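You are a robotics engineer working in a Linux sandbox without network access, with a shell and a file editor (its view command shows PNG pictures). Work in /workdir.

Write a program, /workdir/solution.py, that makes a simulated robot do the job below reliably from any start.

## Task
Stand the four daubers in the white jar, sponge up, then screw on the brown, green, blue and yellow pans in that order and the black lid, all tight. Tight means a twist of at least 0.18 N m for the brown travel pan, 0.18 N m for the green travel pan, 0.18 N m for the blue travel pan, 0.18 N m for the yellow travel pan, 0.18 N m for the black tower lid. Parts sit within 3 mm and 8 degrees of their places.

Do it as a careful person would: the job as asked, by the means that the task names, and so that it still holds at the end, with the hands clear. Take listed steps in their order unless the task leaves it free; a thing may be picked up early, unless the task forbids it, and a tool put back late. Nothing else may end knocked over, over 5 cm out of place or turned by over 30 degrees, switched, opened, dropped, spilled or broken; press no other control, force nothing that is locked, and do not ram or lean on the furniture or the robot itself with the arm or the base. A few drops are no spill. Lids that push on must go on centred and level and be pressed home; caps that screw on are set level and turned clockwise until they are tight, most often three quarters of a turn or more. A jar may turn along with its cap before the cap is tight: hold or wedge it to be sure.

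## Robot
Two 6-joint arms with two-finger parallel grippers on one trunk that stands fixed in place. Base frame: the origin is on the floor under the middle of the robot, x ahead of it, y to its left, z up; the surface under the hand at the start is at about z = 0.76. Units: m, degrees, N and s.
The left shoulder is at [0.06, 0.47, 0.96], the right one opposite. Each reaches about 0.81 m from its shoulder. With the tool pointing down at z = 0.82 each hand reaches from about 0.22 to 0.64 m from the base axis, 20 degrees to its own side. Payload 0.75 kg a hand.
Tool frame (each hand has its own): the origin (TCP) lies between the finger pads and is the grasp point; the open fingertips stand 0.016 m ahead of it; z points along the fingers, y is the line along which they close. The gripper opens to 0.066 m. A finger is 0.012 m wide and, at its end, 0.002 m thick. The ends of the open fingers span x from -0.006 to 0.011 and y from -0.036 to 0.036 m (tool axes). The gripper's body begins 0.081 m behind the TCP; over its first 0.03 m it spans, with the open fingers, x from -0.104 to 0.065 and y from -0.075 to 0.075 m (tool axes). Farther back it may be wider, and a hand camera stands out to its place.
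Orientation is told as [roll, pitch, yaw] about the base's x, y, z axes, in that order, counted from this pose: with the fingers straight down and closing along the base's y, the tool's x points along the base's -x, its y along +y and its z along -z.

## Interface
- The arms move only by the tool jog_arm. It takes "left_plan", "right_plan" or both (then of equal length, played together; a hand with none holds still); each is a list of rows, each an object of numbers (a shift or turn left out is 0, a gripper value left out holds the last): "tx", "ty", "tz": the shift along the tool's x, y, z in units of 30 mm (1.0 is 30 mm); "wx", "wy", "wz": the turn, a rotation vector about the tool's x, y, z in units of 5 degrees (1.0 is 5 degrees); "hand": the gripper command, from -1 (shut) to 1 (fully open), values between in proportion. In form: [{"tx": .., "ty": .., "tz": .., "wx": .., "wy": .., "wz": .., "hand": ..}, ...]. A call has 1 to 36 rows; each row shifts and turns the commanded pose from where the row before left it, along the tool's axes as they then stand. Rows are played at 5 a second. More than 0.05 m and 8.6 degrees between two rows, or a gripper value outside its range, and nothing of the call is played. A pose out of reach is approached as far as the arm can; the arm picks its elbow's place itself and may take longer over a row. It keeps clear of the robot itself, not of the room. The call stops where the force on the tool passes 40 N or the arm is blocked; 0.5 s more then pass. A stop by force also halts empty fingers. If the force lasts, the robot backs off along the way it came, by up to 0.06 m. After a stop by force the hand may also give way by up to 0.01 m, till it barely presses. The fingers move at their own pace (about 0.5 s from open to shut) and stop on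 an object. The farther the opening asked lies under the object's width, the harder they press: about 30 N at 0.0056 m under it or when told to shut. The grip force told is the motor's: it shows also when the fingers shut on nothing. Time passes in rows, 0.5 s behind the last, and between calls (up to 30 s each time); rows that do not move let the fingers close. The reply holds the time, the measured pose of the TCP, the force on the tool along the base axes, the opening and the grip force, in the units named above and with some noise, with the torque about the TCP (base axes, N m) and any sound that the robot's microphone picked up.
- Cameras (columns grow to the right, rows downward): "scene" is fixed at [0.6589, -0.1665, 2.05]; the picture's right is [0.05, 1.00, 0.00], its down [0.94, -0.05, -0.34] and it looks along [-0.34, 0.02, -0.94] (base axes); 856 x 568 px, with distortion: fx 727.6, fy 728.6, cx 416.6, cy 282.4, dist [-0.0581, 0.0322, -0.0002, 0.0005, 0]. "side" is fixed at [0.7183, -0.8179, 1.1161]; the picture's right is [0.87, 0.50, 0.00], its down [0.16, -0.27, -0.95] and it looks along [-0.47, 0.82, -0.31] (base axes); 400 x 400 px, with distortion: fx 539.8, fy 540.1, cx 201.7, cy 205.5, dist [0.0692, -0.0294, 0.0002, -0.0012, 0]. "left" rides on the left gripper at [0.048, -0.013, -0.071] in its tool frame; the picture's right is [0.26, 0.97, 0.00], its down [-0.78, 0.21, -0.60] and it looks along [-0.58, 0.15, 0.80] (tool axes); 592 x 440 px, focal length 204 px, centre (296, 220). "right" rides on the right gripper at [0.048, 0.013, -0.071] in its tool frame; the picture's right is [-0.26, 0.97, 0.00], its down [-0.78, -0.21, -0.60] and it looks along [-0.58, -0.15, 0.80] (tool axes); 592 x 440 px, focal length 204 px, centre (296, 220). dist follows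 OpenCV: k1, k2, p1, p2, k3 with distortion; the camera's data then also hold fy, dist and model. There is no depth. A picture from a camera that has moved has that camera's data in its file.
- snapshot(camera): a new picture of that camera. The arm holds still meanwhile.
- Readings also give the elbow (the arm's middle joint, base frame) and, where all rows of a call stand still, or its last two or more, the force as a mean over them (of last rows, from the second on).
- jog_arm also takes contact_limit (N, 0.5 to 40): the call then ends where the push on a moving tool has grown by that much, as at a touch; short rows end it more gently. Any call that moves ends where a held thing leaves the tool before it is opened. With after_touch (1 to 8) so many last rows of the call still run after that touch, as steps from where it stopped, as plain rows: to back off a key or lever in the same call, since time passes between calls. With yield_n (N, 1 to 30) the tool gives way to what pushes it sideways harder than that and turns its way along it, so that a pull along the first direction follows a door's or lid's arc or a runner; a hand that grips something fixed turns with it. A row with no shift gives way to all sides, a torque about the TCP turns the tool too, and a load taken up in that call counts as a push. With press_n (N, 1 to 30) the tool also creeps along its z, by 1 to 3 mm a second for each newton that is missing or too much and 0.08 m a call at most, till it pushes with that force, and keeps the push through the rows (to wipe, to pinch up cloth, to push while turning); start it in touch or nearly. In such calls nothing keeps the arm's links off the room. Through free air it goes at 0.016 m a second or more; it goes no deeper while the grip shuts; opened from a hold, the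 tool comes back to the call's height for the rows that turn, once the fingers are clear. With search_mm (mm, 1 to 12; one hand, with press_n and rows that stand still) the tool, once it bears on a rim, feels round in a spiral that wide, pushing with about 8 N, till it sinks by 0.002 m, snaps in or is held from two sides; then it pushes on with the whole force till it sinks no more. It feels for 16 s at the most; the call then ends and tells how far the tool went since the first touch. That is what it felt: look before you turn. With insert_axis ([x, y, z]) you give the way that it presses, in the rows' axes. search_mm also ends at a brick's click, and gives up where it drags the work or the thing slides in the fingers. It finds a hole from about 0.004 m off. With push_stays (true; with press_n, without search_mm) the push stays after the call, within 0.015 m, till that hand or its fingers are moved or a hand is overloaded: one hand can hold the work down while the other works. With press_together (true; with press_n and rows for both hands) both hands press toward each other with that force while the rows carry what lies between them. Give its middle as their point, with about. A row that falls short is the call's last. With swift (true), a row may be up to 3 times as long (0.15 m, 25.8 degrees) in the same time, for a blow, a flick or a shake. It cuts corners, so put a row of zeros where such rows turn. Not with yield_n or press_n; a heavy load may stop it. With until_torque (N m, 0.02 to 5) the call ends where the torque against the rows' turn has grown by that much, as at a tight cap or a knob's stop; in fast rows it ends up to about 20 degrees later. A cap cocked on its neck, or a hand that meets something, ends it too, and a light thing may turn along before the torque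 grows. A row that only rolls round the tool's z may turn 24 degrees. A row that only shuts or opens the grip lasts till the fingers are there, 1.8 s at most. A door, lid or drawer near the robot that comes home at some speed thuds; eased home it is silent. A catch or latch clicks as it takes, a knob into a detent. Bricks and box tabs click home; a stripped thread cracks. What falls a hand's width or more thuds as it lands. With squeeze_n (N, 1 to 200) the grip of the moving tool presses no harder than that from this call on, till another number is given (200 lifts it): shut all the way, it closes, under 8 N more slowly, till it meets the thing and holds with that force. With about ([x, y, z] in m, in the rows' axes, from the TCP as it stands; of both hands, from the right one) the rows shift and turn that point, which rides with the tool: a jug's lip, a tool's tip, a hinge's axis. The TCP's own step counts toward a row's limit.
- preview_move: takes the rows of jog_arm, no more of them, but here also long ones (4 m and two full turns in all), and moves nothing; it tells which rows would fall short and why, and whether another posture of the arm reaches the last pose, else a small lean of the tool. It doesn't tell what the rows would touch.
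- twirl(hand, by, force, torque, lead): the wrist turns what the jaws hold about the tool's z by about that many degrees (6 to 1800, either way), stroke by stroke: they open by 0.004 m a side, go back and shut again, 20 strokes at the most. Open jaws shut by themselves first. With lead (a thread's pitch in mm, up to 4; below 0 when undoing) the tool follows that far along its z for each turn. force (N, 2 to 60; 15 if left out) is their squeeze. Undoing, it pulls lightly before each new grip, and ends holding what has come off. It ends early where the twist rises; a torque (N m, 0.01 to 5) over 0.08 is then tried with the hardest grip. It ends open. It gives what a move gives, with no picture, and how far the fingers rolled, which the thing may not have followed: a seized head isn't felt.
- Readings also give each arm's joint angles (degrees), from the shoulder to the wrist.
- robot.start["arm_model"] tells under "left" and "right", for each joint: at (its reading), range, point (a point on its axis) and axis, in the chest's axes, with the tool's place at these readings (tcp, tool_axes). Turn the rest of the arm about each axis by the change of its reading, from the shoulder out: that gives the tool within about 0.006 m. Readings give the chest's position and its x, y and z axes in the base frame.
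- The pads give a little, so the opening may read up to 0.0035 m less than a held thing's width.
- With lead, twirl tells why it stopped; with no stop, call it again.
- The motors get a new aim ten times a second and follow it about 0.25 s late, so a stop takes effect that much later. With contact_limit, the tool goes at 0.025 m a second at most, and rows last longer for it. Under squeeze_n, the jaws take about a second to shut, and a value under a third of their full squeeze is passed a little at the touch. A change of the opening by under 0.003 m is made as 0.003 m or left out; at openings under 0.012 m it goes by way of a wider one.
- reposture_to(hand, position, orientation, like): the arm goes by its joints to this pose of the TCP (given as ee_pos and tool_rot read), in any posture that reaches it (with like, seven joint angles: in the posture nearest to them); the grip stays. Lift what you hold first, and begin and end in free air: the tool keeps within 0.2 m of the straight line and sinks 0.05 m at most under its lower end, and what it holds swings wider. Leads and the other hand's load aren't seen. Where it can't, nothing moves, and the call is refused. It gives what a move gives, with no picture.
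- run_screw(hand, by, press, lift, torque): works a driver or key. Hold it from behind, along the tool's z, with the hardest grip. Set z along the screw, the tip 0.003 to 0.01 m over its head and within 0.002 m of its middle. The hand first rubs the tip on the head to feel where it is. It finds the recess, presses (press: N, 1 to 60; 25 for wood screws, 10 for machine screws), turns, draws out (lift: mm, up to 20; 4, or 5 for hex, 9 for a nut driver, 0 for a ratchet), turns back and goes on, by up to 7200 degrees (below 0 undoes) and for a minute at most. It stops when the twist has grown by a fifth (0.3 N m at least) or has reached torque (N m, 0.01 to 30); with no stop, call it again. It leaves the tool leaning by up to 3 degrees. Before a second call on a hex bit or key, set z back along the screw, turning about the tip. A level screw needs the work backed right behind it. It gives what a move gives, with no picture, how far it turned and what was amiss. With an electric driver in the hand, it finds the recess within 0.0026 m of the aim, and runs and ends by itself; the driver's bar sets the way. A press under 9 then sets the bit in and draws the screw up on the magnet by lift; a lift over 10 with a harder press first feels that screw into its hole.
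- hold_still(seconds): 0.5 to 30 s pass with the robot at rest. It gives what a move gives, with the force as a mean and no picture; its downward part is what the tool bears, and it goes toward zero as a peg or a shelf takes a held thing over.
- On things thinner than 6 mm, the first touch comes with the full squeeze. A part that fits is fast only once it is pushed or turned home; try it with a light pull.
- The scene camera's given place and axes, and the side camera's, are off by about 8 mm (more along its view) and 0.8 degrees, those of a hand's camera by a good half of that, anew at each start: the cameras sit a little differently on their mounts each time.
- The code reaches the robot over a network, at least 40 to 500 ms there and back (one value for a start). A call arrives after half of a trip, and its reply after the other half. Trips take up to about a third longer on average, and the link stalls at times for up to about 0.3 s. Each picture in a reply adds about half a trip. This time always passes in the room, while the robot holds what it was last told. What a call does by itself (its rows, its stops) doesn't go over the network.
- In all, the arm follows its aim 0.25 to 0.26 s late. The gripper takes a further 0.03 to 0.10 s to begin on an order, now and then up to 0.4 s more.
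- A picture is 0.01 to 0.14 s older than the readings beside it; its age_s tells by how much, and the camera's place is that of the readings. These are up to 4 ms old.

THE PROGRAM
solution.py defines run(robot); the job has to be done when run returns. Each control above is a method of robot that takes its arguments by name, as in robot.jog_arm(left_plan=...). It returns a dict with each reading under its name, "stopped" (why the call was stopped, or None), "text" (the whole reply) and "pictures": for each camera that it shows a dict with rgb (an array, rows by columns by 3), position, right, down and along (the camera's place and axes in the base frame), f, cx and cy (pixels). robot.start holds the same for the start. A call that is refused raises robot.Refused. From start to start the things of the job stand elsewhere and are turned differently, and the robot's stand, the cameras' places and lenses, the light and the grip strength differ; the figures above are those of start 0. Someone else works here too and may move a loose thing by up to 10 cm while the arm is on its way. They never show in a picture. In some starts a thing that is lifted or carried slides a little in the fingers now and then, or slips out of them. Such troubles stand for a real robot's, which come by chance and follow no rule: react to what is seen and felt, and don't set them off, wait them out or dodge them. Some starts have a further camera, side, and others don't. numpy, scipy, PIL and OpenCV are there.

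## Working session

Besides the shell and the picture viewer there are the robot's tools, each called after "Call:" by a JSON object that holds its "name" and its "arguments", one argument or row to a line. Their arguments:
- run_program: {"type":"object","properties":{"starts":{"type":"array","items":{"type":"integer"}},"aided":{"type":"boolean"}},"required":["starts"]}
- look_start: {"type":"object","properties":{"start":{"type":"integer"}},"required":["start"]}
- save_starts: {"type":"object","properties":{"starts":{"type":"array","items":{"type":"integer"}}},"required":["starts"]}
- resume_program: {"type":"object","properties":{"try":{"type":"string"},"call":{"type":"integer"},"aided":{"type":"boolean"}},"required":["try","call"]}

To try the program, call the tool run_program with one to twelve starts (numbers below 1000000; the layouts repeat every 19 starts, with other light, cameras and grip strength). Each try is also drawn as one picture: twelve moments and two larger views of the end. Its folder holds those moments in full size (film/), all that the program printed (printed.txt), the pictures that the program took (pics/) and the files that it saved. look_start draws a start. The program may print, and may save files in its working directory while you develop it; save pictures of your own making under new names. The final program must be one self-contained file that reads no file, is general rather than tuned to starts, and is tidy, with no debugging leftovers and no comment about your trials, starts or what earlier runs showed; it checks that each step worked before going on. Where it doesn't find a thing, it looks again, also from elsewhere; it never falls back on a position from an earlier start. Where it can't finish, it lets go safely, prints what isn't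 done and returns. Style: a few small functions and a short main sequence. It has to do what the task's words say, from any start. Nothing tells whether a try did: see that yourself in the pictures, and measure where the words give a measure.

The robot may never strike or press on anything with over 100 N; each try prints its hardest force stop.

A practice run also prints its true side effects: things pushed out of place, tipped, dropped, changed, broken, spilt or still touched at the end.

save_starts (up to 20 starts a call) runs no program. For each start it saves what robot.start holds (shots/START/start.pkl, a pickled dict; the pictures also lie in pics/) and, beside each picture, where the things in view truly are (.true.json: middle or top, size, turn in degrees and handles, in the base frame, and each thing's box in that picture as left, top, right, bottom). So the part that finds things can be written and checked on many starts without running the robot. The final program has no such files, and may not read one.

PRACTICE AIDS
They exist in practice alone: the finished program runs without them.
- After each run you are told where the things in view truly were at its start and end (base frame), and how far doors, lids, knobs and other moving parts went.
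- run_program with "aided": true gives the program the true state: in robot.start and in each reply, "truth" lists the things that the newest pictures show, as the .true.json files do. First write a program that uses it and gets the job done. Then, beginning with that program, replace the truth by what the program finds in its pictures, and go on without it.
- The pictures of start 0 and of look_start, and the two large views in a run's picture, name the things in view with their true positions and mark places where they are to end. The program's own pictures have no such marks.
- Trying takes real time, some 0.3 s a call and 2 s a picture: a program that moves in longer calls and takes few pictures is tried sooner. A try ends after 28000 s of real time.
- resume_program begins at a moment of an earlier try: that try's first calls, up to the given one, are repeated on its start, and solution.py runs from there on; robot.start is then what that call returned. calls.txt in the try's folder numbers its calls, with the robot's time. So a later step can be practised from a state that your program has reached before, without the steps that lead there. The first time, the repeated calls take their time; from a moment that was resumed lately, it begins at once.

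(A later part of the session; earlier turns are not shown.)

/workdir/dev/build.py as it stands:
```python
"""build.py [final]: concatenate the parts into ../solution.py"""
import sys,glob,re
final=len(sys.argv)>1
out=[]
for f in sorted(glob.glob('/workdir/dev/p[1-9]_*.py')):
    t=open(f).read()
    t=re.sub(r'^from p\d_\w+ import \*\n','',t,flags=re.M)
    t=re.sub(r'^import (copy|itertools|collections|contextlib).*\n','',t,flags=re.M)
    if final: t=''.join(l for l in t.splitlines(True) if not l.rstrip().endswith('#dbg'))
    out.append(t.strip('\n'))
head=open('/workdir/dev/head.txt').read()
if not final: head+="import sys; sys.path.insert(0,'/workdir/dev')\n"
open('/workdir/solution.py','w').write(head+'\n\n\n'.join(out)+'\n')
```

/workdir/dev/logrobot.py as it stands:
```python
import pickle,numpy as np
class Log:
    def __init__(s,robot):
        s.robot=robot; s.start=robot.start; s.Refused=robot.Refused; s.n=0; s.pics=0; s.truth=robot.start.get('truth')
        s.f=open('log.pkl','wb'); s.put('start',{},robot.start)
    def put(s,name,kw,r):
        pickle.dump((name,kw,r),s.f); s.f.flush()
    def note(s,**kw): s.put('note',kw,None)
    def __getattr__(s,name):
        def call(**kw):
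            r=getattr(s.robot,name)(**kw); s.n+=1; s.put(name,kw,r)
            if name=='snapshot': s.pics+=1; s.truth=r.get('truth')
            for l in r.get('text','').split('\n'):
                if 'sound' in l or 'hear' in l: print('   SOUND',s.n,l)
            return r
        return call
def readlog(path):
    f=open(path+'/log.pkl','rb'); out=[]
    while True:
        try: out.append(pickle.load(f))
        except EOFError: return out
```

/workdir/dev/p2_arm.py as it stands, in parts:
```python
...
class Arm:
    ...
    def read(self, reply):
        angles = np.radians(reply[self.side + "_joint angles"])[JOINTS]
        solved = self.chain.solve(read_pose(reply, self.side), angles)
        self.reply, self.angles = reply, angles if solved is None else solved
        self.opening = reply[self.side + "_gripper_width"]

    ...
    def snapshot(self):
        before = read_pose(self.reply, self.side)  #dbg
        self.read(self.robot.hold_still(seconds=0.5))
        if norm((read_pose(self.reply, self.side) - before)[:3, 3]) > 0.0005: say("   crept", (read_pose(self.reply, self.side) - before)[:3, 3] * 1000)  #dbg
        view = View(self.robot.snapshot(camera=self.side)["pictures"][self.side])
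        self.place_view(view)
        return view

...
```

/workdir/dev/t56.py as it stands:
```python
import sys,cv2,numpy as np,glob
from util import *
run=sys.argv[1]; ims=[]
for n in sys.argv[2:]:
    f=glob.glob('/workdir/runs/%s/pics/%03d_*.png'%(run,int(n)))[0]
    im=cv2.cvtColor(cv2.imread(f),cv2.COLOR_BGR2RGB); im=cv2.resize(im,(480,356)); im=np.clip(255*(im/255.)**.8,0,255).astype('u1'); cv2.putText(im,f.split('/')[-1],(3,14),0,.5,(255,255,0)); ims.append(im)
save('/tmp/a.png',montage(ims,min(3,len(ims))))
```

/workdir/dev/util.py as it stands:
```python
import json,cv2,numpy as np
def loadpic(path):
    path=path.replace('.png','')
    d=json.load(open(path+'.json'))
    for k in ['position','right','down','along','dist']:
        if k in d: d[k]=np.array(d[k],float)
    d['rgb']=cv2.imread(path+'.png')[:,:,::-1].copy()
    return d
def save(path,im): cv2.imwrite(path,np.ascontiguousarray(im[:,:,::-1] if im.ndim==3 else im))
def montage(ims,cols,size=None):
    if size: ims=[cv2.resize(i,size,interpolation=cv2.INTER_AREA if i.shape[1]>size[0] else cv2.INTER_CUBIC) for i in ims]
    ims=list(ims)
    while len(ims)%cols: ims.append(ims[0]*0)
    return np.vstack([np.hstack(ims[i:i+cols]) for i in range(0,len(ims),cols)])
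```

View /tmp/a.png

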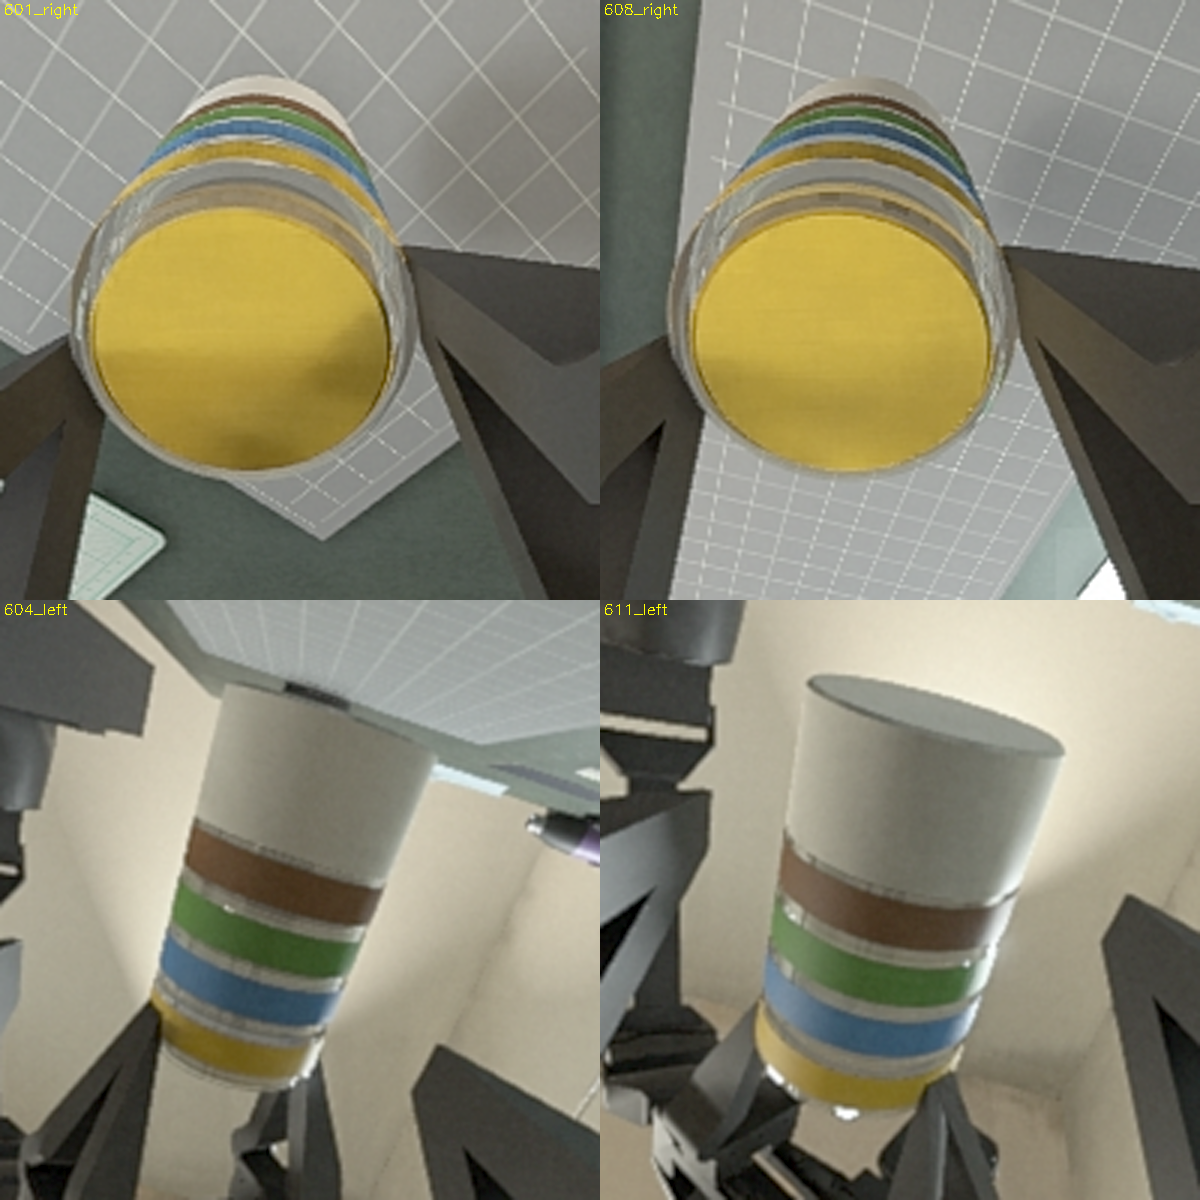

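Call:
{"name": "run_program", "arguments": {
  "starts": [209,204],
  "aided": true
}}

```text
start 209: the program ran to its end; ended at 1325 s after 666 calls; force stops 0; side effects: none; picture: runs/045_start209/film.png
truly, at the start (base frame, m): white dauber jar middle [0.312, -0.082, 0.783], turned -116.0 degrees; dauber middle [0.27, -0.209, 0.78], turned -97.0 degrees; dauber middle [0.473, 0.045, 0.774], turned -143.0 degrees; dauber middle [0.367, -0.216, 0.78], turned -169.0 degrees; dauber middle [0.307, 0.074, 0.78], turned -167.0 degrees; brown travel pan middle [0.419, -0.317, 0.775], turned -124.0 degrees; green travel pan middle [0.435, -0.154, 0.775], turned -65.0 degrees; blue travel pan middle [0.267, -0.309, 0.775], turned -112.0 degrees; yellow travel pan middle [0.273, 0.015, 0.775], turned 79.0 degrees; black tower lid middle [0.337, -0.422, 0.773], turned -137.0 degrees; grey project board middle [0.353, -0.159, 0.763], turned -89.0 degrees; fine red paintbrush middle [0.574, -0.141, 0.768], turned -33.0 degrees; landscape card middle [0.698, -0.188, 0.767], turned -136.0 degrees; glass craft mat middle [0.69, -0.133, 0.762], turned -90.0 degrees
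truly, at the end (base frame, m): white dauber jar middle [0.311, -0.08, 0.783], turned 149.0 degrees; dauber middle [0.315, -0.094, 0.784], turned 176.0 degrees; dauber middle [0.308, -0.069, 0.784], turned 108.0 degrees; dauber middle [0.325, -0.078, 0.784], turned 109.0 degrees; dauber middle [0.298, -0.084, 0.784], turned -138.0 degrees; brown travel pan middle [0.311, -0.08, 0.805], turned 31.0 degrees; green travel pan middle [0.311, -0.08, 0.819], turned 100.0 degrees; blue travel pan middle [0.311, -0.08, 0.833], turned 95.0 degrees; yellow travel pan middle [0.311, -0.08, 0.847], turned -83.0 degrees; black tower lid middle [0.311, -0.08, 0.858], turned 59.0 degrees; grey project board middle [0.353, -0.159, 0.763], turned -89.0 degrees; blue card offcut middle [0.565, 0.37, 0.76], turned 14.0 degrees
Tight: brown, turned with 0.62 N m against 0.49 N m in the holding hand.
Tight: green, turned with 0.90 N m against 0.67 N m in the holding hand.
Tight: blue, turned with 0.52 N m against 0.42 N m in the holding hand.
Tight: yellow, turned with 0.54 N m against 0.42 N m in the holding hand.
Tight: lid, turned with 0.69 N m against 0.52 N m in the holding hand.
The daubers are in the jar, and the pans and the lid are on and tight.

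start 204: the program ran to its end; ended at 371 s after 164 calls; force stops 0; side effects: none; picture: runs/045_start204/film.png
truly, at the start (base frame, m): white dauber jar middle [0.502, 0.044, 0.783], turned -80.0 degrees; dauber middle [0.533, 0.124, 0.774], turned -85.0 degrees; dauber middle [0.275, -0.082, 0.767], turned -89.0 degrees; dauber middle [0.275, 0.011, 0.767], turned -89.0 degrees; dauber middle [0.322, -0.047, 0.78], turned -41.0 degrees; brown travel pan middle [0.457, -0.292, 0.775], turned 151.0 degrees; green travel pan middle [0.467, 0.176, 0.775], turned 49.0 degrees; blue travel pan middle [0.342, -0.15, 0.775], turned 29.0 degrees; yellow travel pan middle [0.424, 0.03, 0.775], turned -164.0 degrees; black tower lid middle [0.507, -0.082, 0.773], turned -87.0 degrees; grey project board middle [0.405, -0.05, 0.763], turned -90.0 degrees
truly, at the end (base frame, m): white dauber jar middle [0.377, -0.08, 0.783], turned -110.0 degrees; dauber middle [0.533, 0.124, 0.774], turned -85.0 degrees; dauber middle [0.405, -0.167, 0.773], turned -90.0 degrees; dauber middle [0.275, 0.011, 0.767], turned -89.0 degrees; dauber middle [0.391, -0.074, 0.784], turned -116.0 degrees; brown travel pan middle [0.457, -0.292, 0.775], turned 151.0 degrees; green travel pan middle [0.467, 0.176, 0.775], turned 49.0 degrees; blue travel pan middle [0.342, -0.15, 0.775], turned 29.0 degrees; yellow travel pan middle [0.424, 0.03, 0.775], turned -164.0 degrees; black tower lid middle [0.507, -0.082, 0.773], turned -87.0 degrees
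Trouble: the dauber is not where it was
Trouble: the dauber is not where it was
Trouble: the dauber is not where it was
Trouble: the dauber is not where it was
Not done: 3 daubers are not in the jar; not on and tight: brown, green, blue, yellow, lid.
```

```bash
cd /workdir; cat > solution.py <<'E'
def show(r):
    print({k: r[k] for k in r if k.endswith(('moment', 'contact_force', 'gripper_width', 'ee_pos', 'tool_rot'))})
    print([l for l in r.get('text', '').split('\n') if 'sound' in l or 'hear' in l])
def run(robot):
    show(robot.start)
    seen = {}
    for cam in ('left', 'right', 'scene'):
        for t in robot.snapshot(camera=cam).get('truth', []):
            seen[t['name']] = t
    for n, t in seen.items():
        if 'pan' in n or 'jar' in n:
            print(n, t['centre'], 'turn', t.get('turn', t.get('yaw')), 'tilt', t['tilt'], t['foot_top_z'])
    print(list(t))
E
cat runs/045_start204/dbg.txt | cut -c1-230 | tail -42
```

```text
survey jar[-29 -31] bro[  52 -242] gre[ 62 227] blu[-63 -99] yel[19 81] lid[101 -31]t12 dau[128 175] dau[-83   3] dau[-115   62]t90 dau[-116  -31]t90
== step 0 0 call 48 pic 11
   look 12 [-0.5  0.6  2.2]
   seen dauber [-82.8   2.6  -0. ] tilt [0. 0.] moved [ 0.3 -0.8 -0. ]
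   grip 0.0138 12.2 [-0.2 -0.2  0.3]
   load 13 [ 4.3  0.  30.6] tilt [ 0.  -0.2] was [ 2.8  0.1 30.8] tilt [-0.2 -0.2] q 1.00
   seen jar [-28.6 -31.    0. ] tilt [-0.  -0.1] moved [ 0.5 -0.5  0. ]
   slots 72.0 0.48 [25, 23, 28, 27]
   load 14 [ 4.5 -0.  30.4] tilt [ 0.  -0.3] was [ 4.3  0.  30.6] tilt [ 0.  -0.2] q 1.00
   move 1.0 [ 1.2 -1.1  0.8] [-2.4  0.2  0.3] [ 1.3 -0.1  0.9] [ 1.  -0.1  0.9] [0.4 0.1 0.9] 0.4
   in [ 0.2 -0.6 21.6]
   crept [-0.1  0.8  0.2]
   load 15 [ 4.6 -0.1 30.2] tilt [ 0.  -0.3] was [ 4.5 -0.  30.4] tilt [ 0.  -0.3] q 1.00
   crept [0.4 0.7 0. ]
   seen jar [-27.8 -30.3   0. ] tilt [-0.1 -0.1] moved [0.8 0.8 0. ]
   slots 72.0 0.47 [23, 22, 26, 97]
survey jar[-28 -30] bro[  52 -242] gre[ 62 227] blu[-63 -99] yel[19 81] lid[101 -31]t12 dau[128 175] dau[-115   62]t90 dau[-116  -30]t90
== step 1 0 call 88 pic 17
move dauber right Grip(along=0.012, opening=0.026, lean=90) 0 to [ -75.  -180.     7.2]
   still dauber q 0.21 colour 0.00 [5.6 1.  0. ]
TROUBLE the dauber is not where it was at call 92 pic 18
survey jar[-28 -30] bro[  52 -242] gre[ 62 227] blu[-63 -99] yel[19 81] lid[101 -31]t12 dau[128 175] dau[-126   -2]t90 dau[-115   63]t90
== step 1 0 call 98 pic 19
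move dauber right Grip(along=0.012, opening=0.026, lean=90) 0 to [  15.  -120.     7.2]
   crept [0.4 0.4 0.1]
   seen dauber [-126.4   -3.5    1.3] tilt [-57.3   0.1] moved [-0.2 -1.9  0. ]
   grip 0.0135 13.1 [-0.6  0.9  1. ]
   load 21 [15.1  0.1 12.9] tilt [-57.3  -0. ] was [14.5 -0.  13. ] tilt [-57.3   0. ] q 1.00
move dauber right Grip(along=0.012, opening=0.026, lean=45) 340 to [  15. -120.    0.]
   still dauber q 1.00 colour 0.17 [-0.3  2.7 -0. ]
TROUBLE the dauber is not where it was at call 123 pic 22
survey jar[-28 -30] bro[  52 -242] blu[ -63 -100] lid[102 -32] dau[  15 -117]t90 yel[19 80] dau[128 174] gre[ 62 226] dau[-116   61]t89
== step 1 0 call 142 pic 27
move dauber right Grip(along=0.012, opening=0.026, lean=-45) 180 to [  15. -120.    0.]
   seen dauber [ -22.4 -117.5   -0. ] tilt [-0.   0.1] moved [-37.   -0.3  -7.3]
   still dauber q 0.33 colour 0.01 [-4.2  0.2  0. ]
TROUBLE the dauber is not where it was at call 149 pic 29
survey jar[-28 -30] bro[  52 -242] gre[ 62 227] blu[-63 -99] yel[19 81] lid[101 -31]t12 dau[128 175] dau[  15 -116]t90 dau[-115   62]t90
== step 1 0 call 155 pic 30
move dauber right Grip(along=0.012, opening=0.026, lean=-45) 180 to [  15. -120.    0.]
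   still dauber q 0.86 colour 0.09 [ 0.2 -1.1 -0. ]
TROUBLE the dauber is not where it was at call 159 pic 31
```

Call:
{"name": "resume_program", "arguments": {
  "try": "044_start209",
  "call": 546,
  "aided": true
}}

```text
start 209: the program ran to its end; ended at 1098 s after 3 calls; force stops 0; side effects: tower yellow is still touched; picture: runs/046_start209/film.png
truly, at the start (base frame, m): white dauber jar middle [0.312, -0.082, 0.783], turned -116.0 degrees; dauber middle [0.27, -0.209, 0.78], turned -97.0 degrees; dauber middle [0.473, 0.045, 0.774], turned -143.0 degrees; dauber middle [0.367, -0.216, 0.78], turned -169.0 degrees; dauber middle [0.307, 0.074, 0.78], turned -167.0 degrees; brown travel pan middle [0.419, -0.317, 0.775], turned -124.0 degrees; green travel pan middle [0.435, -0.154, 0.775], turned -65.0 degrees; blue travel pan middle [0.267, -0.309, 0.775], turned -112.0 degrees; yellow travel pan middle [0.273, 0.015, 0.775], turned 79.0 degrees; black tower lid middle [0.337, -0.422, 0.773], turned -137.0 degrees; grey project board middle [0.353, -0.159, 0.763], turned -89.0 degrees; fine red paintbrush middle [0.574, -0.141, 0.768], turned -33.0 degrees; landscape card middle [0.698, -0.188, 0.767], turned -136.0 degrees; glass craft mat middle [0.69, -0.133, 0.762], turned -90.0 degrees
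truly, at the end (base frame, m): white dauber jar middle [0.336, -0.042, 0.827], turned 34.0 degrees; dauber middle [0.324, -0.038, 0.828], turned 81.0 degrees; dauber middle [0.349, -0.044, 0.828], turned 45.0 degrees; dauber middle [0.335, -0.057, 0.828], turned -15.0 degrees; dauber middle [0.337, -0.027, 0.828], turned 88.0 degrees; brown travel pan middle [0.336, -0.042, 0.848], turned -85.0 degrees; green travel pan middle [0.336, -0.042, 0.863], turned -15.0 degrees; blue travel pan middle [0.336, -0.042, 0.877], turned -20.0 degrees; yellow travel pan middle [0.335, -0.043, 0.893], turned 69.0 degrees; black tower lid middle [0.337, -0.422, 0.772], turned -137.0 degrees; grey project board middle [0.353, -0.159, 0.763], turned -89.0 degrees; fine red paintbrush middle [0.574, -0.141, 0.768], turned -33.0 degrees; glass craft mat middle [0.69, -0.133, 0.762], turned -90.0 degrees; blue card offcut middle [0.565, 0.37, 0.76], turned 14.0 degrees; empty cellophane sleeve middle [0.642, 0.199, 0.76], its own corners [[0.569, 0.224, 0.76], [0.589, 0.142, 0.761], [0.715, 0.173, 0.762], [0.695, 0.256, 0.762]], 100% lying open; landscape card middle [0.698, -0.188, 0.767], turned -136.0 degrees
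{'left_ee_pos': [0.2612, 0.4461, 1.0298], 'left_tool_rot': [-1.2, -0.9, -0.8], 'left_contact_force': [-0.9, -0.4, -0.4], 'left_moment': [-0.01, 0.01, 0.0], 'left_gripper_width': 0.066, 'right_ee_pos': [0.3342, -0.0411, 0.9078], 'right_tool_rot': [2.9, -0.3, 56.3], 'right_contact_force': [-1.6, -1.4, -2.1], 'right_moment': [-0.03, -0.04, -0.03], 'right_gripper_width': 0.0519}
[]
white dauber jar [0.336, -0.042, 0.827] turn 34.0 tilt 1 [0.809, 0.844]
brown travel pan [0.336, -0.042, 0.848] turn -85.0 tilt 1 [0.838, 0.858]
green travel pan [0.336, -0.042, 0.863] turn -15.0 tilt 1 [0.852, 0.873]
blue travel pan [0.336, -0.042, 0.877] turn -20.0 tilt 1 [0.867, 0.887]
yellow travel pan [0.335, -0.043, 0.893] turn 69.0 tilt 1 [0.883, 0.903]
['name', 'centre', 'size', 'yaw', 'tilt', 'foot_top_z']
```

Call:
{"name": "resume_program", "arguments": {
  "try": "044_start209",
  "call": 556,
  "aided": true
}}

```text
start 209: the program ran to its end; ended at 1121 s after 3 calls; force stops 0; side effects: tower yellow is still touched; picture: runs/047_start209/film.png
truly, at the start (base frame, m): white dauber jar middle [0.312, -0.082, 0.783], turned -116.0 degrees; dauber middle [0.27, -0.209, 0.78], turned -97.0 degrees; dauber middle [0.473, 0.045, 0.774], turned -143.0 degrees; dauber middle [0.367, -0.216, 0.78], turned -169.0 degrees; dauber middle [0.307, 0.074, 0.78], turned -167.0 degrees; brown travel pan middle [0.419, -0.317, 0.775], turned -124.0 degrees; green travel pan middle [0.435, -0.154, 0.775], turned -65.0 degrees; blue travel pan middle [0.267, -0.309, 0.775], turned -112.0 degrees; yellow travel pan middle [0.273, 0.015, 0.775], turned 79.0 degrees; black tower lid middle [0.337, -0.422, 0.773], turned -137.0 degrees; grey project board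 middle [0.353, -0.159, 0.763], turned -89.0 degrees; fine red paintbrush middle [0.574, -0.141, 0.768], turned -33.0 degrees; landscape card middle [0.698, -0.188, 0.767], turned -136.0 degrees; glass craft mat middle [0.69, -0.133, 0.762], turned -90.0 degrees
truly, at the end (base frame, m): white dauber jar middle [0.311, -0.08, 0.862], turned -80.0 degrees; brown travel pan middle [0.311, -0.079, 0.883], turned 161.0 degrees; green travel pan middle [0.311, -0.079, 0.897], turned -130.0 degrees; blue travel pan middle [0.312, -0.079, 0.912], turned -135.0 degrees; yellow travel pan middle [0.312, -0.079, 0.928], turned -46.0 degrees; black tower lid middle [0.337, -0.422, 0.772], turned -137.0 degrees; grey project board middle [0.353, -0.159, 0.763], turned -89.0 degrees; fine red paintbrush middle [0.574, -0.141, 0.768], turned -33.0 degrees; glass craft mat middle [0.69, -0.133, 0.762], turned -90.0 degrees; empty cellophane sleeve middle [0.642, 0.199, 0.76], its own corners [[0.569, 0.224, 0.76], [0.589, 0.142, 0.761], [0.715, 0.173, 0.762], [0.695, 0.256, 0.762]], 100% lying open; landscape card middle [0.698, -0.188, 0.767], turned -136.0 degrees
{'left_ee_pos': [0.313, -0.0244, 0.8686], 'left_tool_rot': [0.3, -85.0, -98.9], 'left_contact_force': [-0.5, -0.1, 0.1], 'left_moment': [0.08, 0.0, 0.01], 'left_gripper_width': 0.066, 'right_ee_pos': [0.3108, -0.0813, 0.9427], 'right_tool_rot': [-2.1, 3.9, -58.3], 'right_contact_force': [-1.0, -0.4, -2.2], 'right_moment': [-0.05, -0.03, -0.02], 'right_gripper_width': 0.0519}
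[]
white dauber jar [0.311, -0.08, 0.862] turn -80.0 tilt 1 [0.844, 0.88]
brown travel pan [0.311, -0.079, 0.883] turn 161.0 tilt 1 [0.873, 0.894]
green travel pan [0.311, -0.079, 0.897] turn -130.0 tilt 1 [0.887, 0.908]
blue travel pan [0.312, -0.079, 0.912] turn -135.0 tilt 1 [0.901, 0.922]
yellow travel pan [0.312, -0.079, 0.928] turn -46.0 tilt 1 [0.918, 0.938]
['name', 'centre', 'size', 'yaw', 'tilt', 'foot_top_z']
```

Call:
{"name": "resume_program", "arguments": {
  "try": "044_start209",
  "call": 570,
  "aided": true
}}

```text
start 209: the program ran to its end; ended at 1143 s after 3 calls; force stops 0; side effects: tower yellow is still touched; picture: runs/048_start209/film.png
truly, at the start (base frame, m): white dauber jar middle [0.312, -0.082, 0.783], turned -116.0 degrees; dauber middle [0.27, -0.209, 0.78], turned -97.0 degrees; dauber middle [0.473, 0.045, 0.774], turned -143.0 degrees; dauber middle [0.367, -0.216, 0.78], turned -169.0 degrees; dauber middle [0.307, 0.074, 0.78], turned -167.0 degrees; brown travel pan middle [0.419, -0.317, 0.775], turned -124.0 degrees; green travel pan middle [0.435, -0.154, 0.775], turned -65.0 degrees; blue travel pan middle [0.267, -0.309, 0.775], turned -112.0 degrees; yellow travel pan middle [0.273, 0.015, 0.775], turned 79.0 degrees; black tower lid middle [0.337, -0.422, 0.773], turned -137.0 degrees; grey project board middle [0.353, -0.159, 0.763], turned -89.0 degrees; fine red paintbrush middle [0.574, -0.141, 0.768], turned -33.0 degrees; landscape card middle [0.698, -0.188, 0.767], turned -136.0 degrees; glass craft mat middle [0.69, -0.133, 0.762], turned -90.0 degrees
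truly, at the end (base frame, m): white dauber jar middle [0.209, -0.193, 0.787], turned -7.0 degrees; brown travel pan middle [0.211, -0.171, 0.787], turned 173.0 degrees; green travel pan middle [0.213, -0.157, 0.787], turned -5.0 degrees; blue travel pan middle [0.215, -0.143, 0.787], turned -4.0 degrees; yellow travel pan middle [0.314, -0.078, 0.929], turned -101.0 degrees; black tower lid middle [0.337, -0.422, 0.772], turned -137.0 degrees; grey project board middle [0.353, -0.159, 0.763], turned -89.0 degrees; fine red paintbrush middle [0.574, -0.141, 0.768], turned -33.0 degrees; glass craft mat middle [0.69, -0.133, 0.762], turned -90.0 degrees; landscape card middle [0.698, -0.188, 0.767], turned -136.0 degrees; empty cellophane sleeve middle [0.642, 0.199, 0.76], its own corners [[0.569, 0.224, 0.76], [0.589, 0.142, 0.761], [0.715, 0.173, 0.762], [0.695, 0.256, 0.762]], 100% lying open
{'left_ee_pos': [0.3073, -0.0733, 0.8621], 'left_tool_rot': [3.5, -85.1, -101.5], 'left_contact_force': [1.3, -1.7, -0.3], 'left_moment': [0.05, 0.02, -0.03], 'left_gripper_width': 0.066, 'right_ee_pos': [0.3111, -0.0803, 0.9438], 'right_tool_rot': [-4.3, 1.1, -113.1], 'right_contact_force': [1.4, 2.8, 0.5], 'right_moment': [-0.05, 0.01, 0.03], 'right_gripper_width': 0.0519}
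[]
white dauber jar [0.209, -0.193, 0.787] turn -7.0 tilt 91 [0.751, 0.824]
brown travel pan [0.211, -0.171, 0.787] turn 173.0 tilt 91 [0.749, 0.825]
green travel pan [0.213, -0.157, 0.787] turn -5.0 tilt 91 [0.754, 0.82]
blue travel pan [0.215, -0.143, 0.787] turn -4.0 tilt 91 [0.755, 0.818]
yellow travel pan [0.314, -0.078, 0.929] turn -101.0 tilt 2 [0.918, 0.94]
['name', 'centre', 'corners', 'top_z', 'own_corners', 'lies_open']
```

```bash
cd /workdir/dev; python build.py; cat > t57.py <<'E'
import glob,re,numpy as np,sys
R=[]
for f in sorted(glob.glob('/workdir/runs/0[3-9][0-9]_start*/dbg.txt')):
    run=f.split('/')[3]
    if int(run[:3])<int(sys.argv[1]): continue
    cur=None
    for l in open(f).read().split('\n'):
        m=re.match(r'\s+SEAT (\w+)',l)
        if m:
            if cur: R.append(cur)
            cur=dict(run=run,kind=m[1],gaps=[],strokes=[],end='again')
        elif cur and l.startswith('   gap'): cur['gaps'].append(float(l.split()[1]))
        elif cur and re.match(r' [0-9.]+:',l): cur['strokes'].append(float(re.findall(r'([\d.]+):',l)[-1]))
        elif cur and (l.startswith('   tower') or l.startswith('TROUBLE')):
            cur['end']=l.split()[0]; R.append(cur); cur=None
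for k in ('brown','green','blue','yellow','lid'):
    S=[r for r in R if r['kind']==k]
    ok=[r for r in S if len(r['gaps'])==2 and r['end']=='tower']
    print(k,'n',len(ok),'gap1',np.percentile([r['gaps'][0] for r in ok],[0,10,50,90,100]),'gap2',np.percentile([r['gaps'][1] for r in ok],[0,10,50,90,100]),'deg',np.percentile([sum(r['strokes']) for r in ok],[0,10,50,90,100]))
    print('   perched',sorted(r['gaps'][0] for r in S if len(r['gaps'])==1 and not r['strokes']))
    print('   much turning',[(r['run'][:3]+'_'+r['run'][9:],r['gaps'],round(sum(r['strokes']))) for r in S if sum(r['strokes'])>170 or len(r['gaps'])==1 and r['strokes'] or len(r['gaps'])==2 and r['gaps'][1]>1.4])
E
python t57.py 36
```

```text
brown n 30 gap1 [0.8  0.99 1.45 1.9  1.9 ] gap2 [-0.5  -0.21  0.25  0.85  7.4 ] deg [ 38.     72.15   87.875 119.275 128.5  ]
   perched [3.2, 3.5, 3.5, 3.5, 3.7, 3.7, 3.7, 3.8, 4.0, 4.0, 4.1, 4.1, 4.1, 4.2, 4.3, 4.3, 4.4, 4.4, 4.4, 4.4, 4.5, 4.5, 4.5, 4.6, 4.6, 4.6, 4.8]
   much turning [('037_24', [1.4, 7.4], 128), ('037_25', [1.6, 7.8], 107), ('043_56', [1.9, 1.9], 119)]
green n 31 gap1 [0.9 1.4 1.9 2.1 2.3] gap2 [-0.2  0.1  0.4  0.8  1.1] deg [ 37.75  46.    64.    75.5  103.5 ]
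   perched []
   much turning []
blue n 31 gap1 [1.5 1.7 2.1 2.7 2.9] gap2 [0.1 0.3 0.5 1.  2.3] deg [28.5  31.5  51.   66.   84.75]
   perched []
   much turning [('037_31', [1.8, 1.6], 67), ('038_31', [1.6, 2.3], 73)]
yellow n 30 gap1 [1.8  1.89 2.2  2.5  2.7 ] gap2 [0.1 0.2 0.5 0.8 0.9] deg [27.75  28.425 34.    48.375 68.5  ]
   perched [4.9]
   much turning []
lid n 29 gap1 [2.1  2.4  2.6  2.72 2.8 ] gap2 [-0.1   0.1   0.5   0.98  4.8 ] deg [27.75 28.25 31.5  59.6  99.5 ]
   perched [3.1, 3.2, 3.5, 5.2]
   much turning [('037_31', [2.7, 2.5], 100), ('042_52', [3.1], 283), ('042_53', [2.5, 4.8], 69), ('045_209', [2.8, 1.7], 57)]
```

```bash
cd /workdir/runs; grep -c "" */printed.txt | wc -l; grep -H -E "left the tool|slipped|askew" 0[2-9][0-9]_start*/printed.txt | sed -E 's/; the commanded.*//; s/printed.txt://' | cut -c1-110; cd ../dev; cat > t58.py <<'E'
import glob,re,os
from logrobot import readlog
import numpy as np
for d in sorted(glob.glob('/workdir/runs/0[2-9][0-9]_start*')):
    if not os.path.exists(d+'/log.pkl') or 'left the tool' not in open(d+'/printed.txt').read(): continue
    L=[x for x in readlog(d) if x[0]!='note']
    for i,(name,kw,r) in enumerate(L):
        if r and r.get('stopped') and 'left the tool' in r['stopped']:
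            side='left' if 'left hand' in r['stopped'] else 'right'
            j=i
            while L[j][2][side+'_gripper_force']>5 or j==i: j-=1
            g=L[j+1][2]
            print(d[-12:],i,side,'calls since grip',i-j-1,'t %.1f'%(r['t']-g['t']),'width',g[side+'_gripper_width'],'grip z',g[side+'_ee_pos'][2],'moved',(np.array(r[side+'_ee_pos'])-g[side+'_ee_pos']).round(3))
E
python t58.py
```

```text
113
028_start1/Trouble: the green has slipped in the fingers
029_start14/Trouble: the dauber has slipped in the fingers
029_start6/Trouble: the dauber has slipped in the fingers
034_start0/Trouble: stopped in row 5 (right hand): the held thing left the tool
034_start7/Trouble: the dauber has slipped in the fingers
034_start7/Trouble: the dauber has slipped in the fingers
034_start7/Trouble: the dauber has slipped in the fingers
034_start7/Trouble: the dauber has slipped in the fingers
035_start10/Trouble: the lid has slipped in the fingers
035_start16/Trouble: the dauber has slipped in the fingers
035_start16/Trouble: the brown has slipped in the fingers
035_start16/Trouble: the brown has slipped in the fingers
035_start16/Trouble: the yellow has slipped in the fingers
035_start16/Trouble: the yellow has slipped in the fingers
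037_start24/Trouble: the yellow has slipped in the fingers
037_start25/Trouble: the brown has slipped in the fingers
038_start24/Trouble: the brown has slipped in the fingers
038_start24/Trouble: stopped in row 5 (right hand): the held thing left the tool
038_start24/Trouble: the green has slipped in the fingers
038_start24/Trouble: the yellow has slipped in the fingers
038_start25/Trouble: the brown has slipped in the fingers
042_start47/Trouble: the brown has slipped in the fingers
042_start52/Trouble: the green has slipped in the fingers
043_start24/Trouble: the brown is held askew
043_start24/Trouble: the green has slipped in the fingers
043_start58/Trouble: stopped in row 5 (left hand): the held thing left the tool
044_start200/Trouble: the brown has slipped in the fingers
044_start204/Trouble: the dauber has slipped in the fingers
044_start204/Trouble: stopped in row 5 (right hand): the held thing left the tool
044_start204/Trouble: stopped in row 6 (right hand): the held thing left the tool
044_start209/Trouble: the yellow has slipped in the fingers
s/034_start0 306 right calls since grip 2 t 4.1 width 0.0524 grip z 0.7886 moved [-0.001 -0.001  0.058]
/038_start24 388 right calls since grip 1 t 2.0 width 0.0519 grip z 0.7882 moved [-0.001 -0.001  0.019]
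/043_start58 525 left calls since grip 2 t 4.1 width 0.0526 grip z 0.7925 moved [-0.004  0.003  0.085]
```

```bash
cd /workdir/dev; cat t38.py t39.py; python show.py 045_start204 18 20 22 28 29 31
```

```text
from show import *
ims=[]
for a in sys.argv[1:]:
    run,ns=a.split(':'); V=looks(run)
    for n in map(int,ns.split(',')):
        im=cv2.resize(np.clip(V[n].rgb*1.2,0,255).astype('u1'),(592,440)); cv2.putText(im,'%s %d'%(run,n),(3,14),0,.5,(255,255,0)); ims.append(im)
save('/tmp/a.png',montage(ims,min(3,len(ims))))
from show import *
def dbg(kind,view,level=0.):
    for score, top in spot_tops(view, kind, height(kind) + level, 8):
        reach = max(5, round(min(0.008, radius(kind) * 0.7) * view.f / norm(view.pose[:3, 3] - top)))
        fits = [fit_part(kind, view, pose, RESTING, sorted({reach, 5, 3, 2}, reverse=True)) for pose in resting_poses(kind, view, top, level)]
        print('  ',kind,'%.2f'%score,top*1e3,[(sh(p),'%.2f'%q) for p,q in fits],kind=='lid' and fits and lettered(view,fits[0][0]))
def col(view,P):
    pixels = view.project(at_height(lattice(np.arange(-0.1, 0.1, 0.007), np.arange(-0.25, 0.25, 0.007)), 0))
    board = view.sample(pixels[view.shows(pixels)] if view.shows(pixels).sum() > 20 else pixels)
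    grey = np.median(board[board.mean(1) >= np.percentile(board.mean(1), 35)], 0)
    c=view.sample(view.project(np.array(P))); r=np.log((c+8)/(grey+8))
    print('  grey',grey,c.tolist(),np.round(np.stack([r.mean(1),r[:,0]-r[:,1],r[:,2]-r[:,1]],1)*100).tolist())
if __name__=='__main__':
    V=looks('032_start12'); dbg('lid',V[89]); col(V[89],[[.101+d,.059,.0137] for d in (-.02,.02)]+[[.14,.059,-.006]])
    V=looks('032_start6'); dbg('dauber',V[9]); col(V[9],[[-.125,-.068,.006],[-.141,-.068,.006]])
```

View /tmp/a.png

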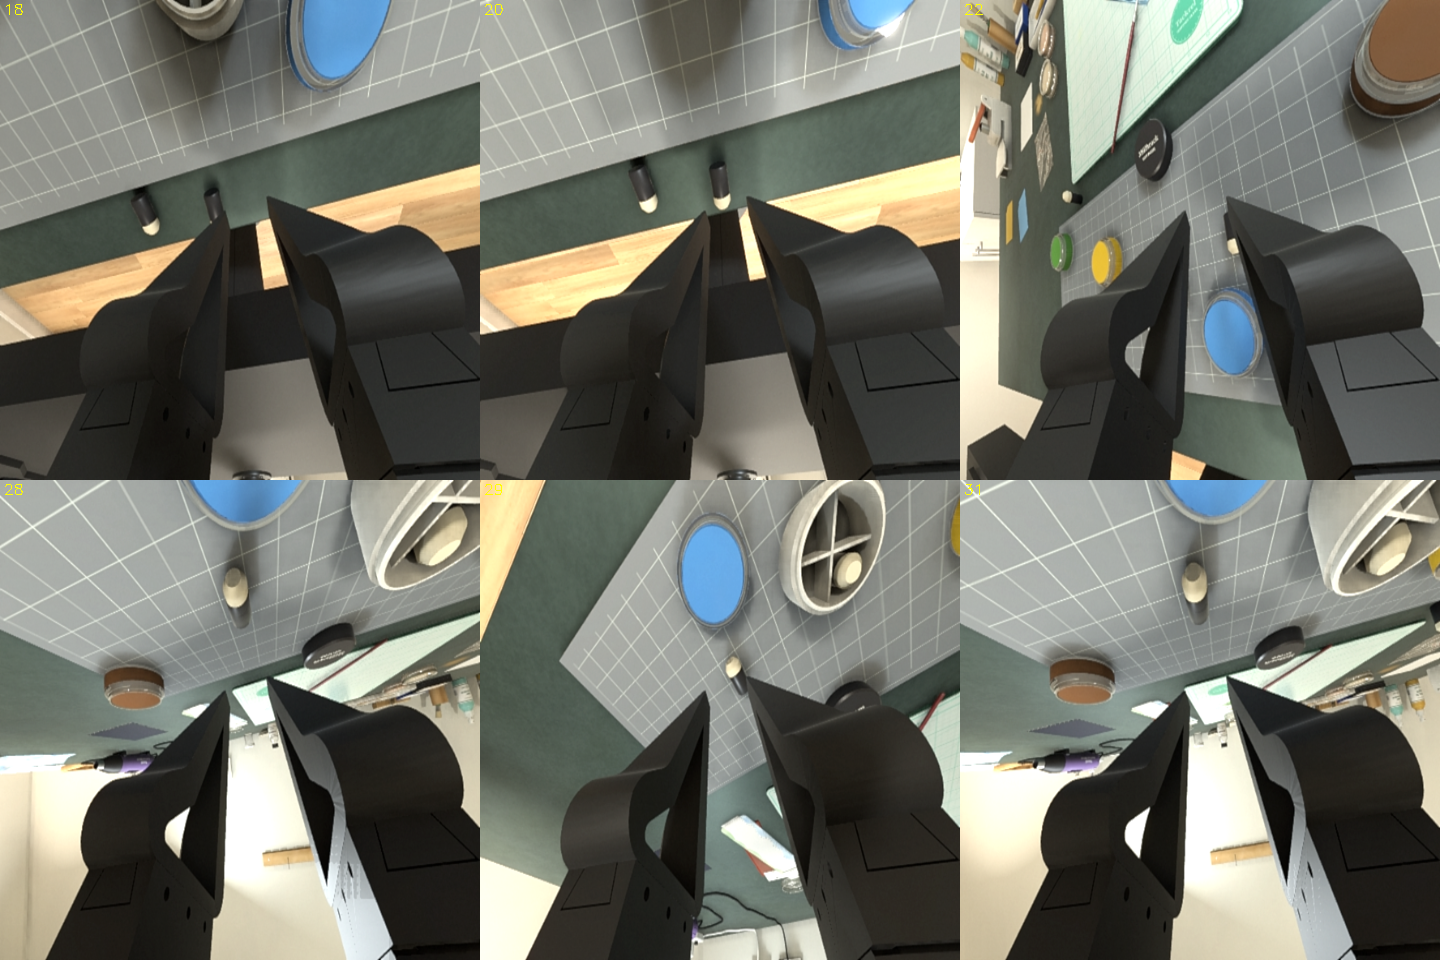

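```bash
cd /workdir/runs; grep -H "  still" 0[3-9][0-9]_start*/dbg.txt | sed 's/_start/_/; s/.dbg.txt://' | cut -c1-90; ls 044_start204/pics | grep png | sed -n 8,50p | tr '\n' ' '
```

```text
034_3   still dauber q 0.98 colour 0.02 [ 0.9  2.5 -0. ]
035_12   still lid q 0.78 colour 0.43 [ 0.6 -1.4  0. ]
035_12   still lid q 0.97 colour 0.50 [-0.6 -0.5 -0. ]
035_13   still dauber q 0.24 colour 0.01 [ 2.4  2.1 -0. ]
035_14   still dauber q 0.20 colour 0.00 [5.7 1.6 0. ]
035_14   still jar q 0.12 colour 0.09 [ 1.   1.3 -0. ]
035_16   still jar q 0.18 colour 0.03 [0.1 0.9 0. ]
035_16   still yellow q 0.11 colour 0.00 [ 2.6 -0.  -0. ]
035_18   still lid q 0.87 colour 0.54 [-0.2 -1.1 -0. ]
037_13   still dauber q 0.29 colour 0.01 [2.8 2.2 0. ]
037_19   still dauber q 0.26 colour 0.00 [ 1.2 -0.9 -0. ]
037_24   still jar q 0.11 colour 0.10 [ 0.3  1.5 -0. ]
037_25   still dauber q 0.22 colour 0.00 [ 1.9  1.1 -0. ]
037_25   still jar q 0.13 colour 0.17 [ 1.1  0.7 -0. ]
037_29   still dauber q 0.24 colour 0.01 [3.1 2.9 0. ]
037_31   still dauber q 0.19 colour 0.01 [-0.6  3.6 -0. ]
038_25   still dauber q 0.55 colour 0.71 [-0.2  1.2  0. ]
038_41   still dauber q 0.31 colour 0.01 [ 1.1  1.  -0. ]
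039_31   still jar q 0.15 colour 0.18 [-0.1  1.   0. ]
040_40   still jar q 0.08 colour 0.14 [-1.   0.8  0. ]
041_40   still jar q 0.13 colour 0.13 [0.  0.9 0. ]
042_40   still jar q 0.23 colour 0.07 [-1.2  0.6  0. ]
042_47   still dauber q 0.20 colour 0.01 [ 1.7 -1.4  0. ]
042_48   still dauber q 0.15 colour 0.01 [1.2 0.1 0. ]
042_49   still dauber q 0.18 colour 0.01 [-2.6 -1.2 -0. ]
042_52   still yellow q 0.07 colour 0.00 [-0.1 -1.  -0. ]
042_53   still dauber q 0.27 colour 0.01 [ 2.1 -1.1  0. ]
042_53   still lid q 0.36 colour 0.52 [ 1.2 -3.4 -0. ]
042_53   still yellow q 0.10 colour 0.00 [-3.6 -0.4 -0. ]
043_55   still dauber q 0.32 colour 0.00 [-3.3  1.6  0. ]
045_204   still dauber q 0.21 colour 0.00 [5.6 1.  0. ]
045_204   still dauber q 1.00 colour 0.17 [-0.3  2.7 -0. ]
045_204   still dauber q 0.33 colour 0.01 [-4.2  0.2  0. ]
045_204   still dauber q 0.86 colour 0.09 [ 0.2 -1.1 -0. ]
016_left.png 023_right.png 027_right.png 031_right.png 033_scene.png 037_left.png 051_left.png 064_scene.png 069_right.png 081_right.png 085_right.png 095_right.png 1002_left.png 101_right.png 1025_right.png 1038_right.png 1047_right.png 1052_scene.png 1056_right.png 106_scene.png 1071_scene.png 1075_right.png 1085_right.png 1090_right.png 1093_right.png 1098_right.png 1102_right.png 1105_left.png 1110_right.png 1113_left.png 111_right.png 1138_right.png 1148_right.png 1153_scene.png 1157_right.png 1170_scene.png 1174_right.png 1186_right.png 1197_right.png 1208_right.png 1212_right.png 1216_right.png 1221_right.png 
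```

```bash
cd /workdir/runs; ls 044_start204/pics | grep png | sort -n | sed -n 17,75p | sed 's/.png//' | tr '\n' ' '; cd ../dev; python t56.py 044_start204 $(ls ../runs/044_start204/pics | grep png | sort -n | sed -n 20,31p | cut -d_ -f1)
```

```text
081_right 085_right 095_right 101_right 106_scene 111_right 124_right 137_right 140_right 162_scene 165_right 168_right 172_right 175_right 179_left 183_left 186_left 192_right 205_right 218_right 238_right 248_right 261_right 267_right 275_right 280_right 295_scene 298_right 301_right 304_right 307_right 313_right 330_right 334_right 343_right 349_right 353_scene 356_right 359_right 362_right 365_right 369_left 373_left 376_left 380_right 394_right 408_right 413_scene 416_right 420_right 431_right 443_right 448_scene 451_right 454_right 457_right 460_right 464_right 476_right 
```

View /tmp/a.png

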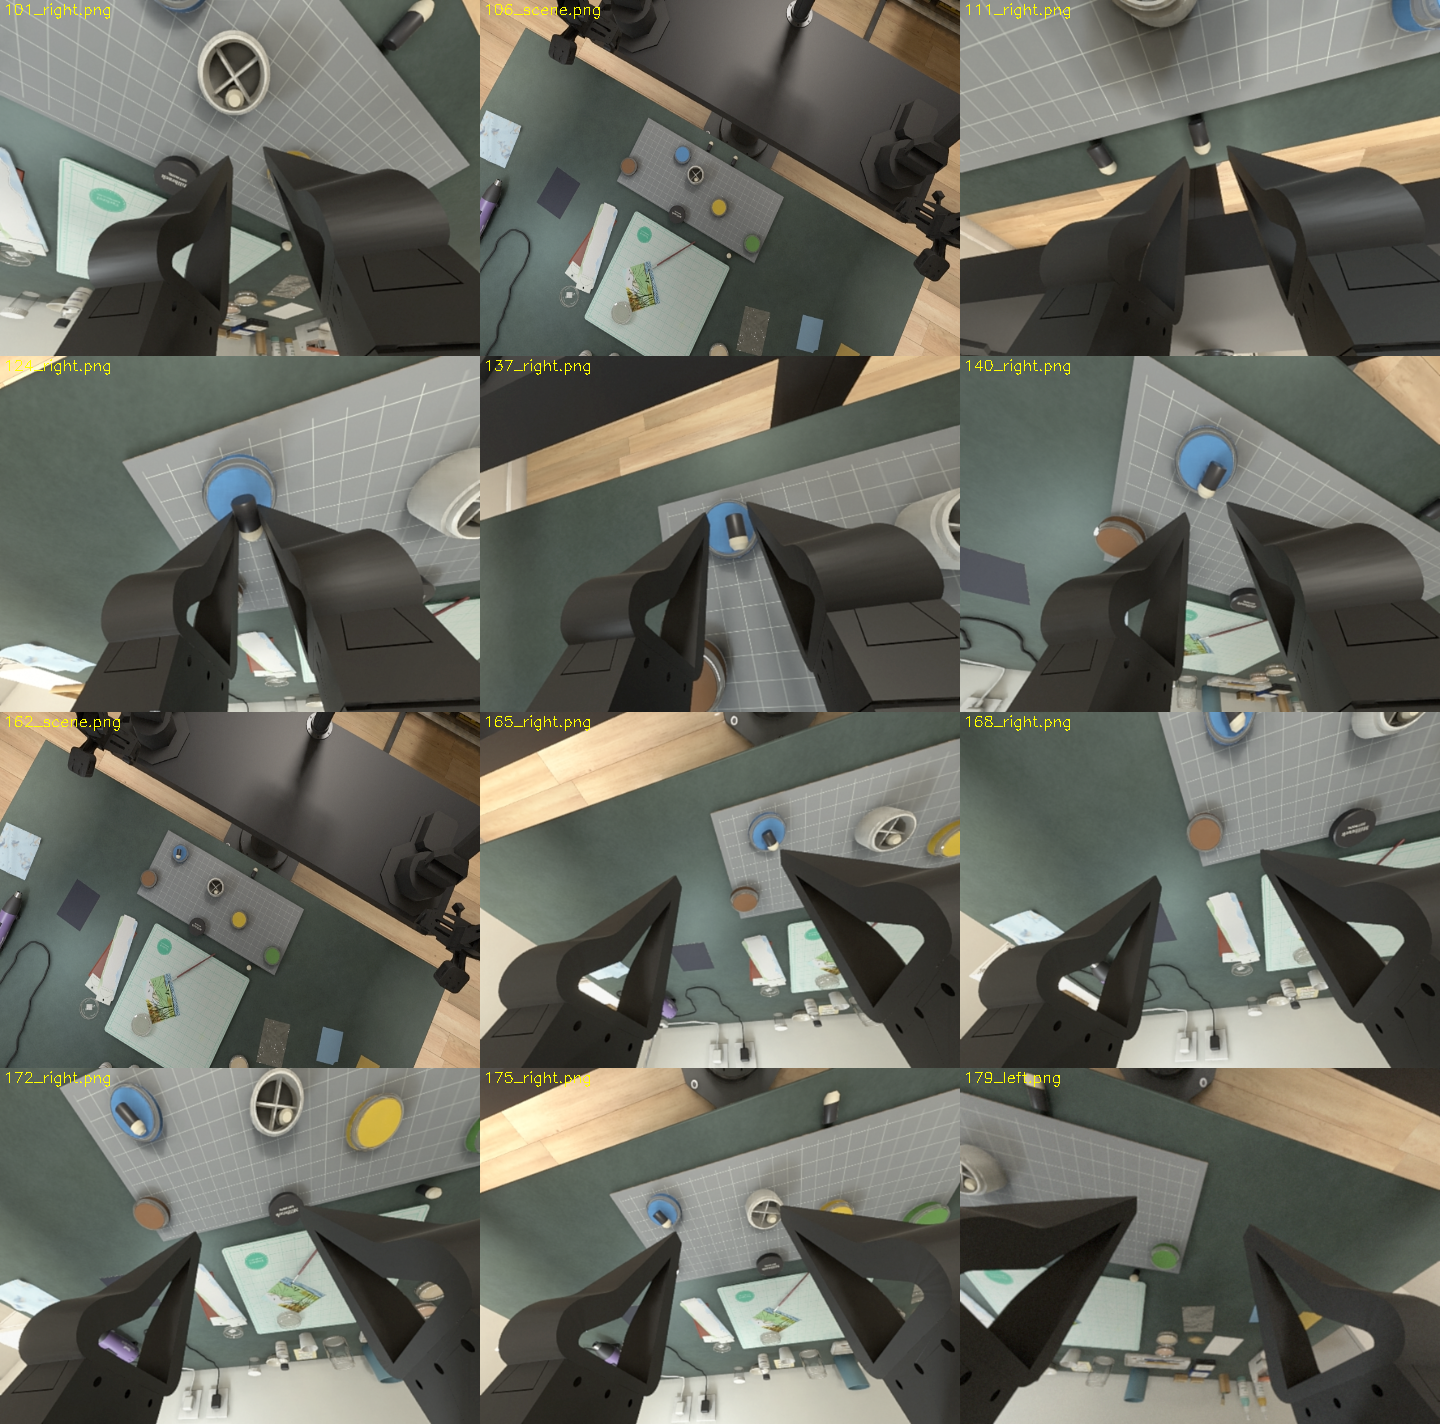

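```bash
cd /workdir/dev; python t56.py 044_start204 192 205 218 238 248 261 267 275 280 295 313 353
```

```text
(no output)
```

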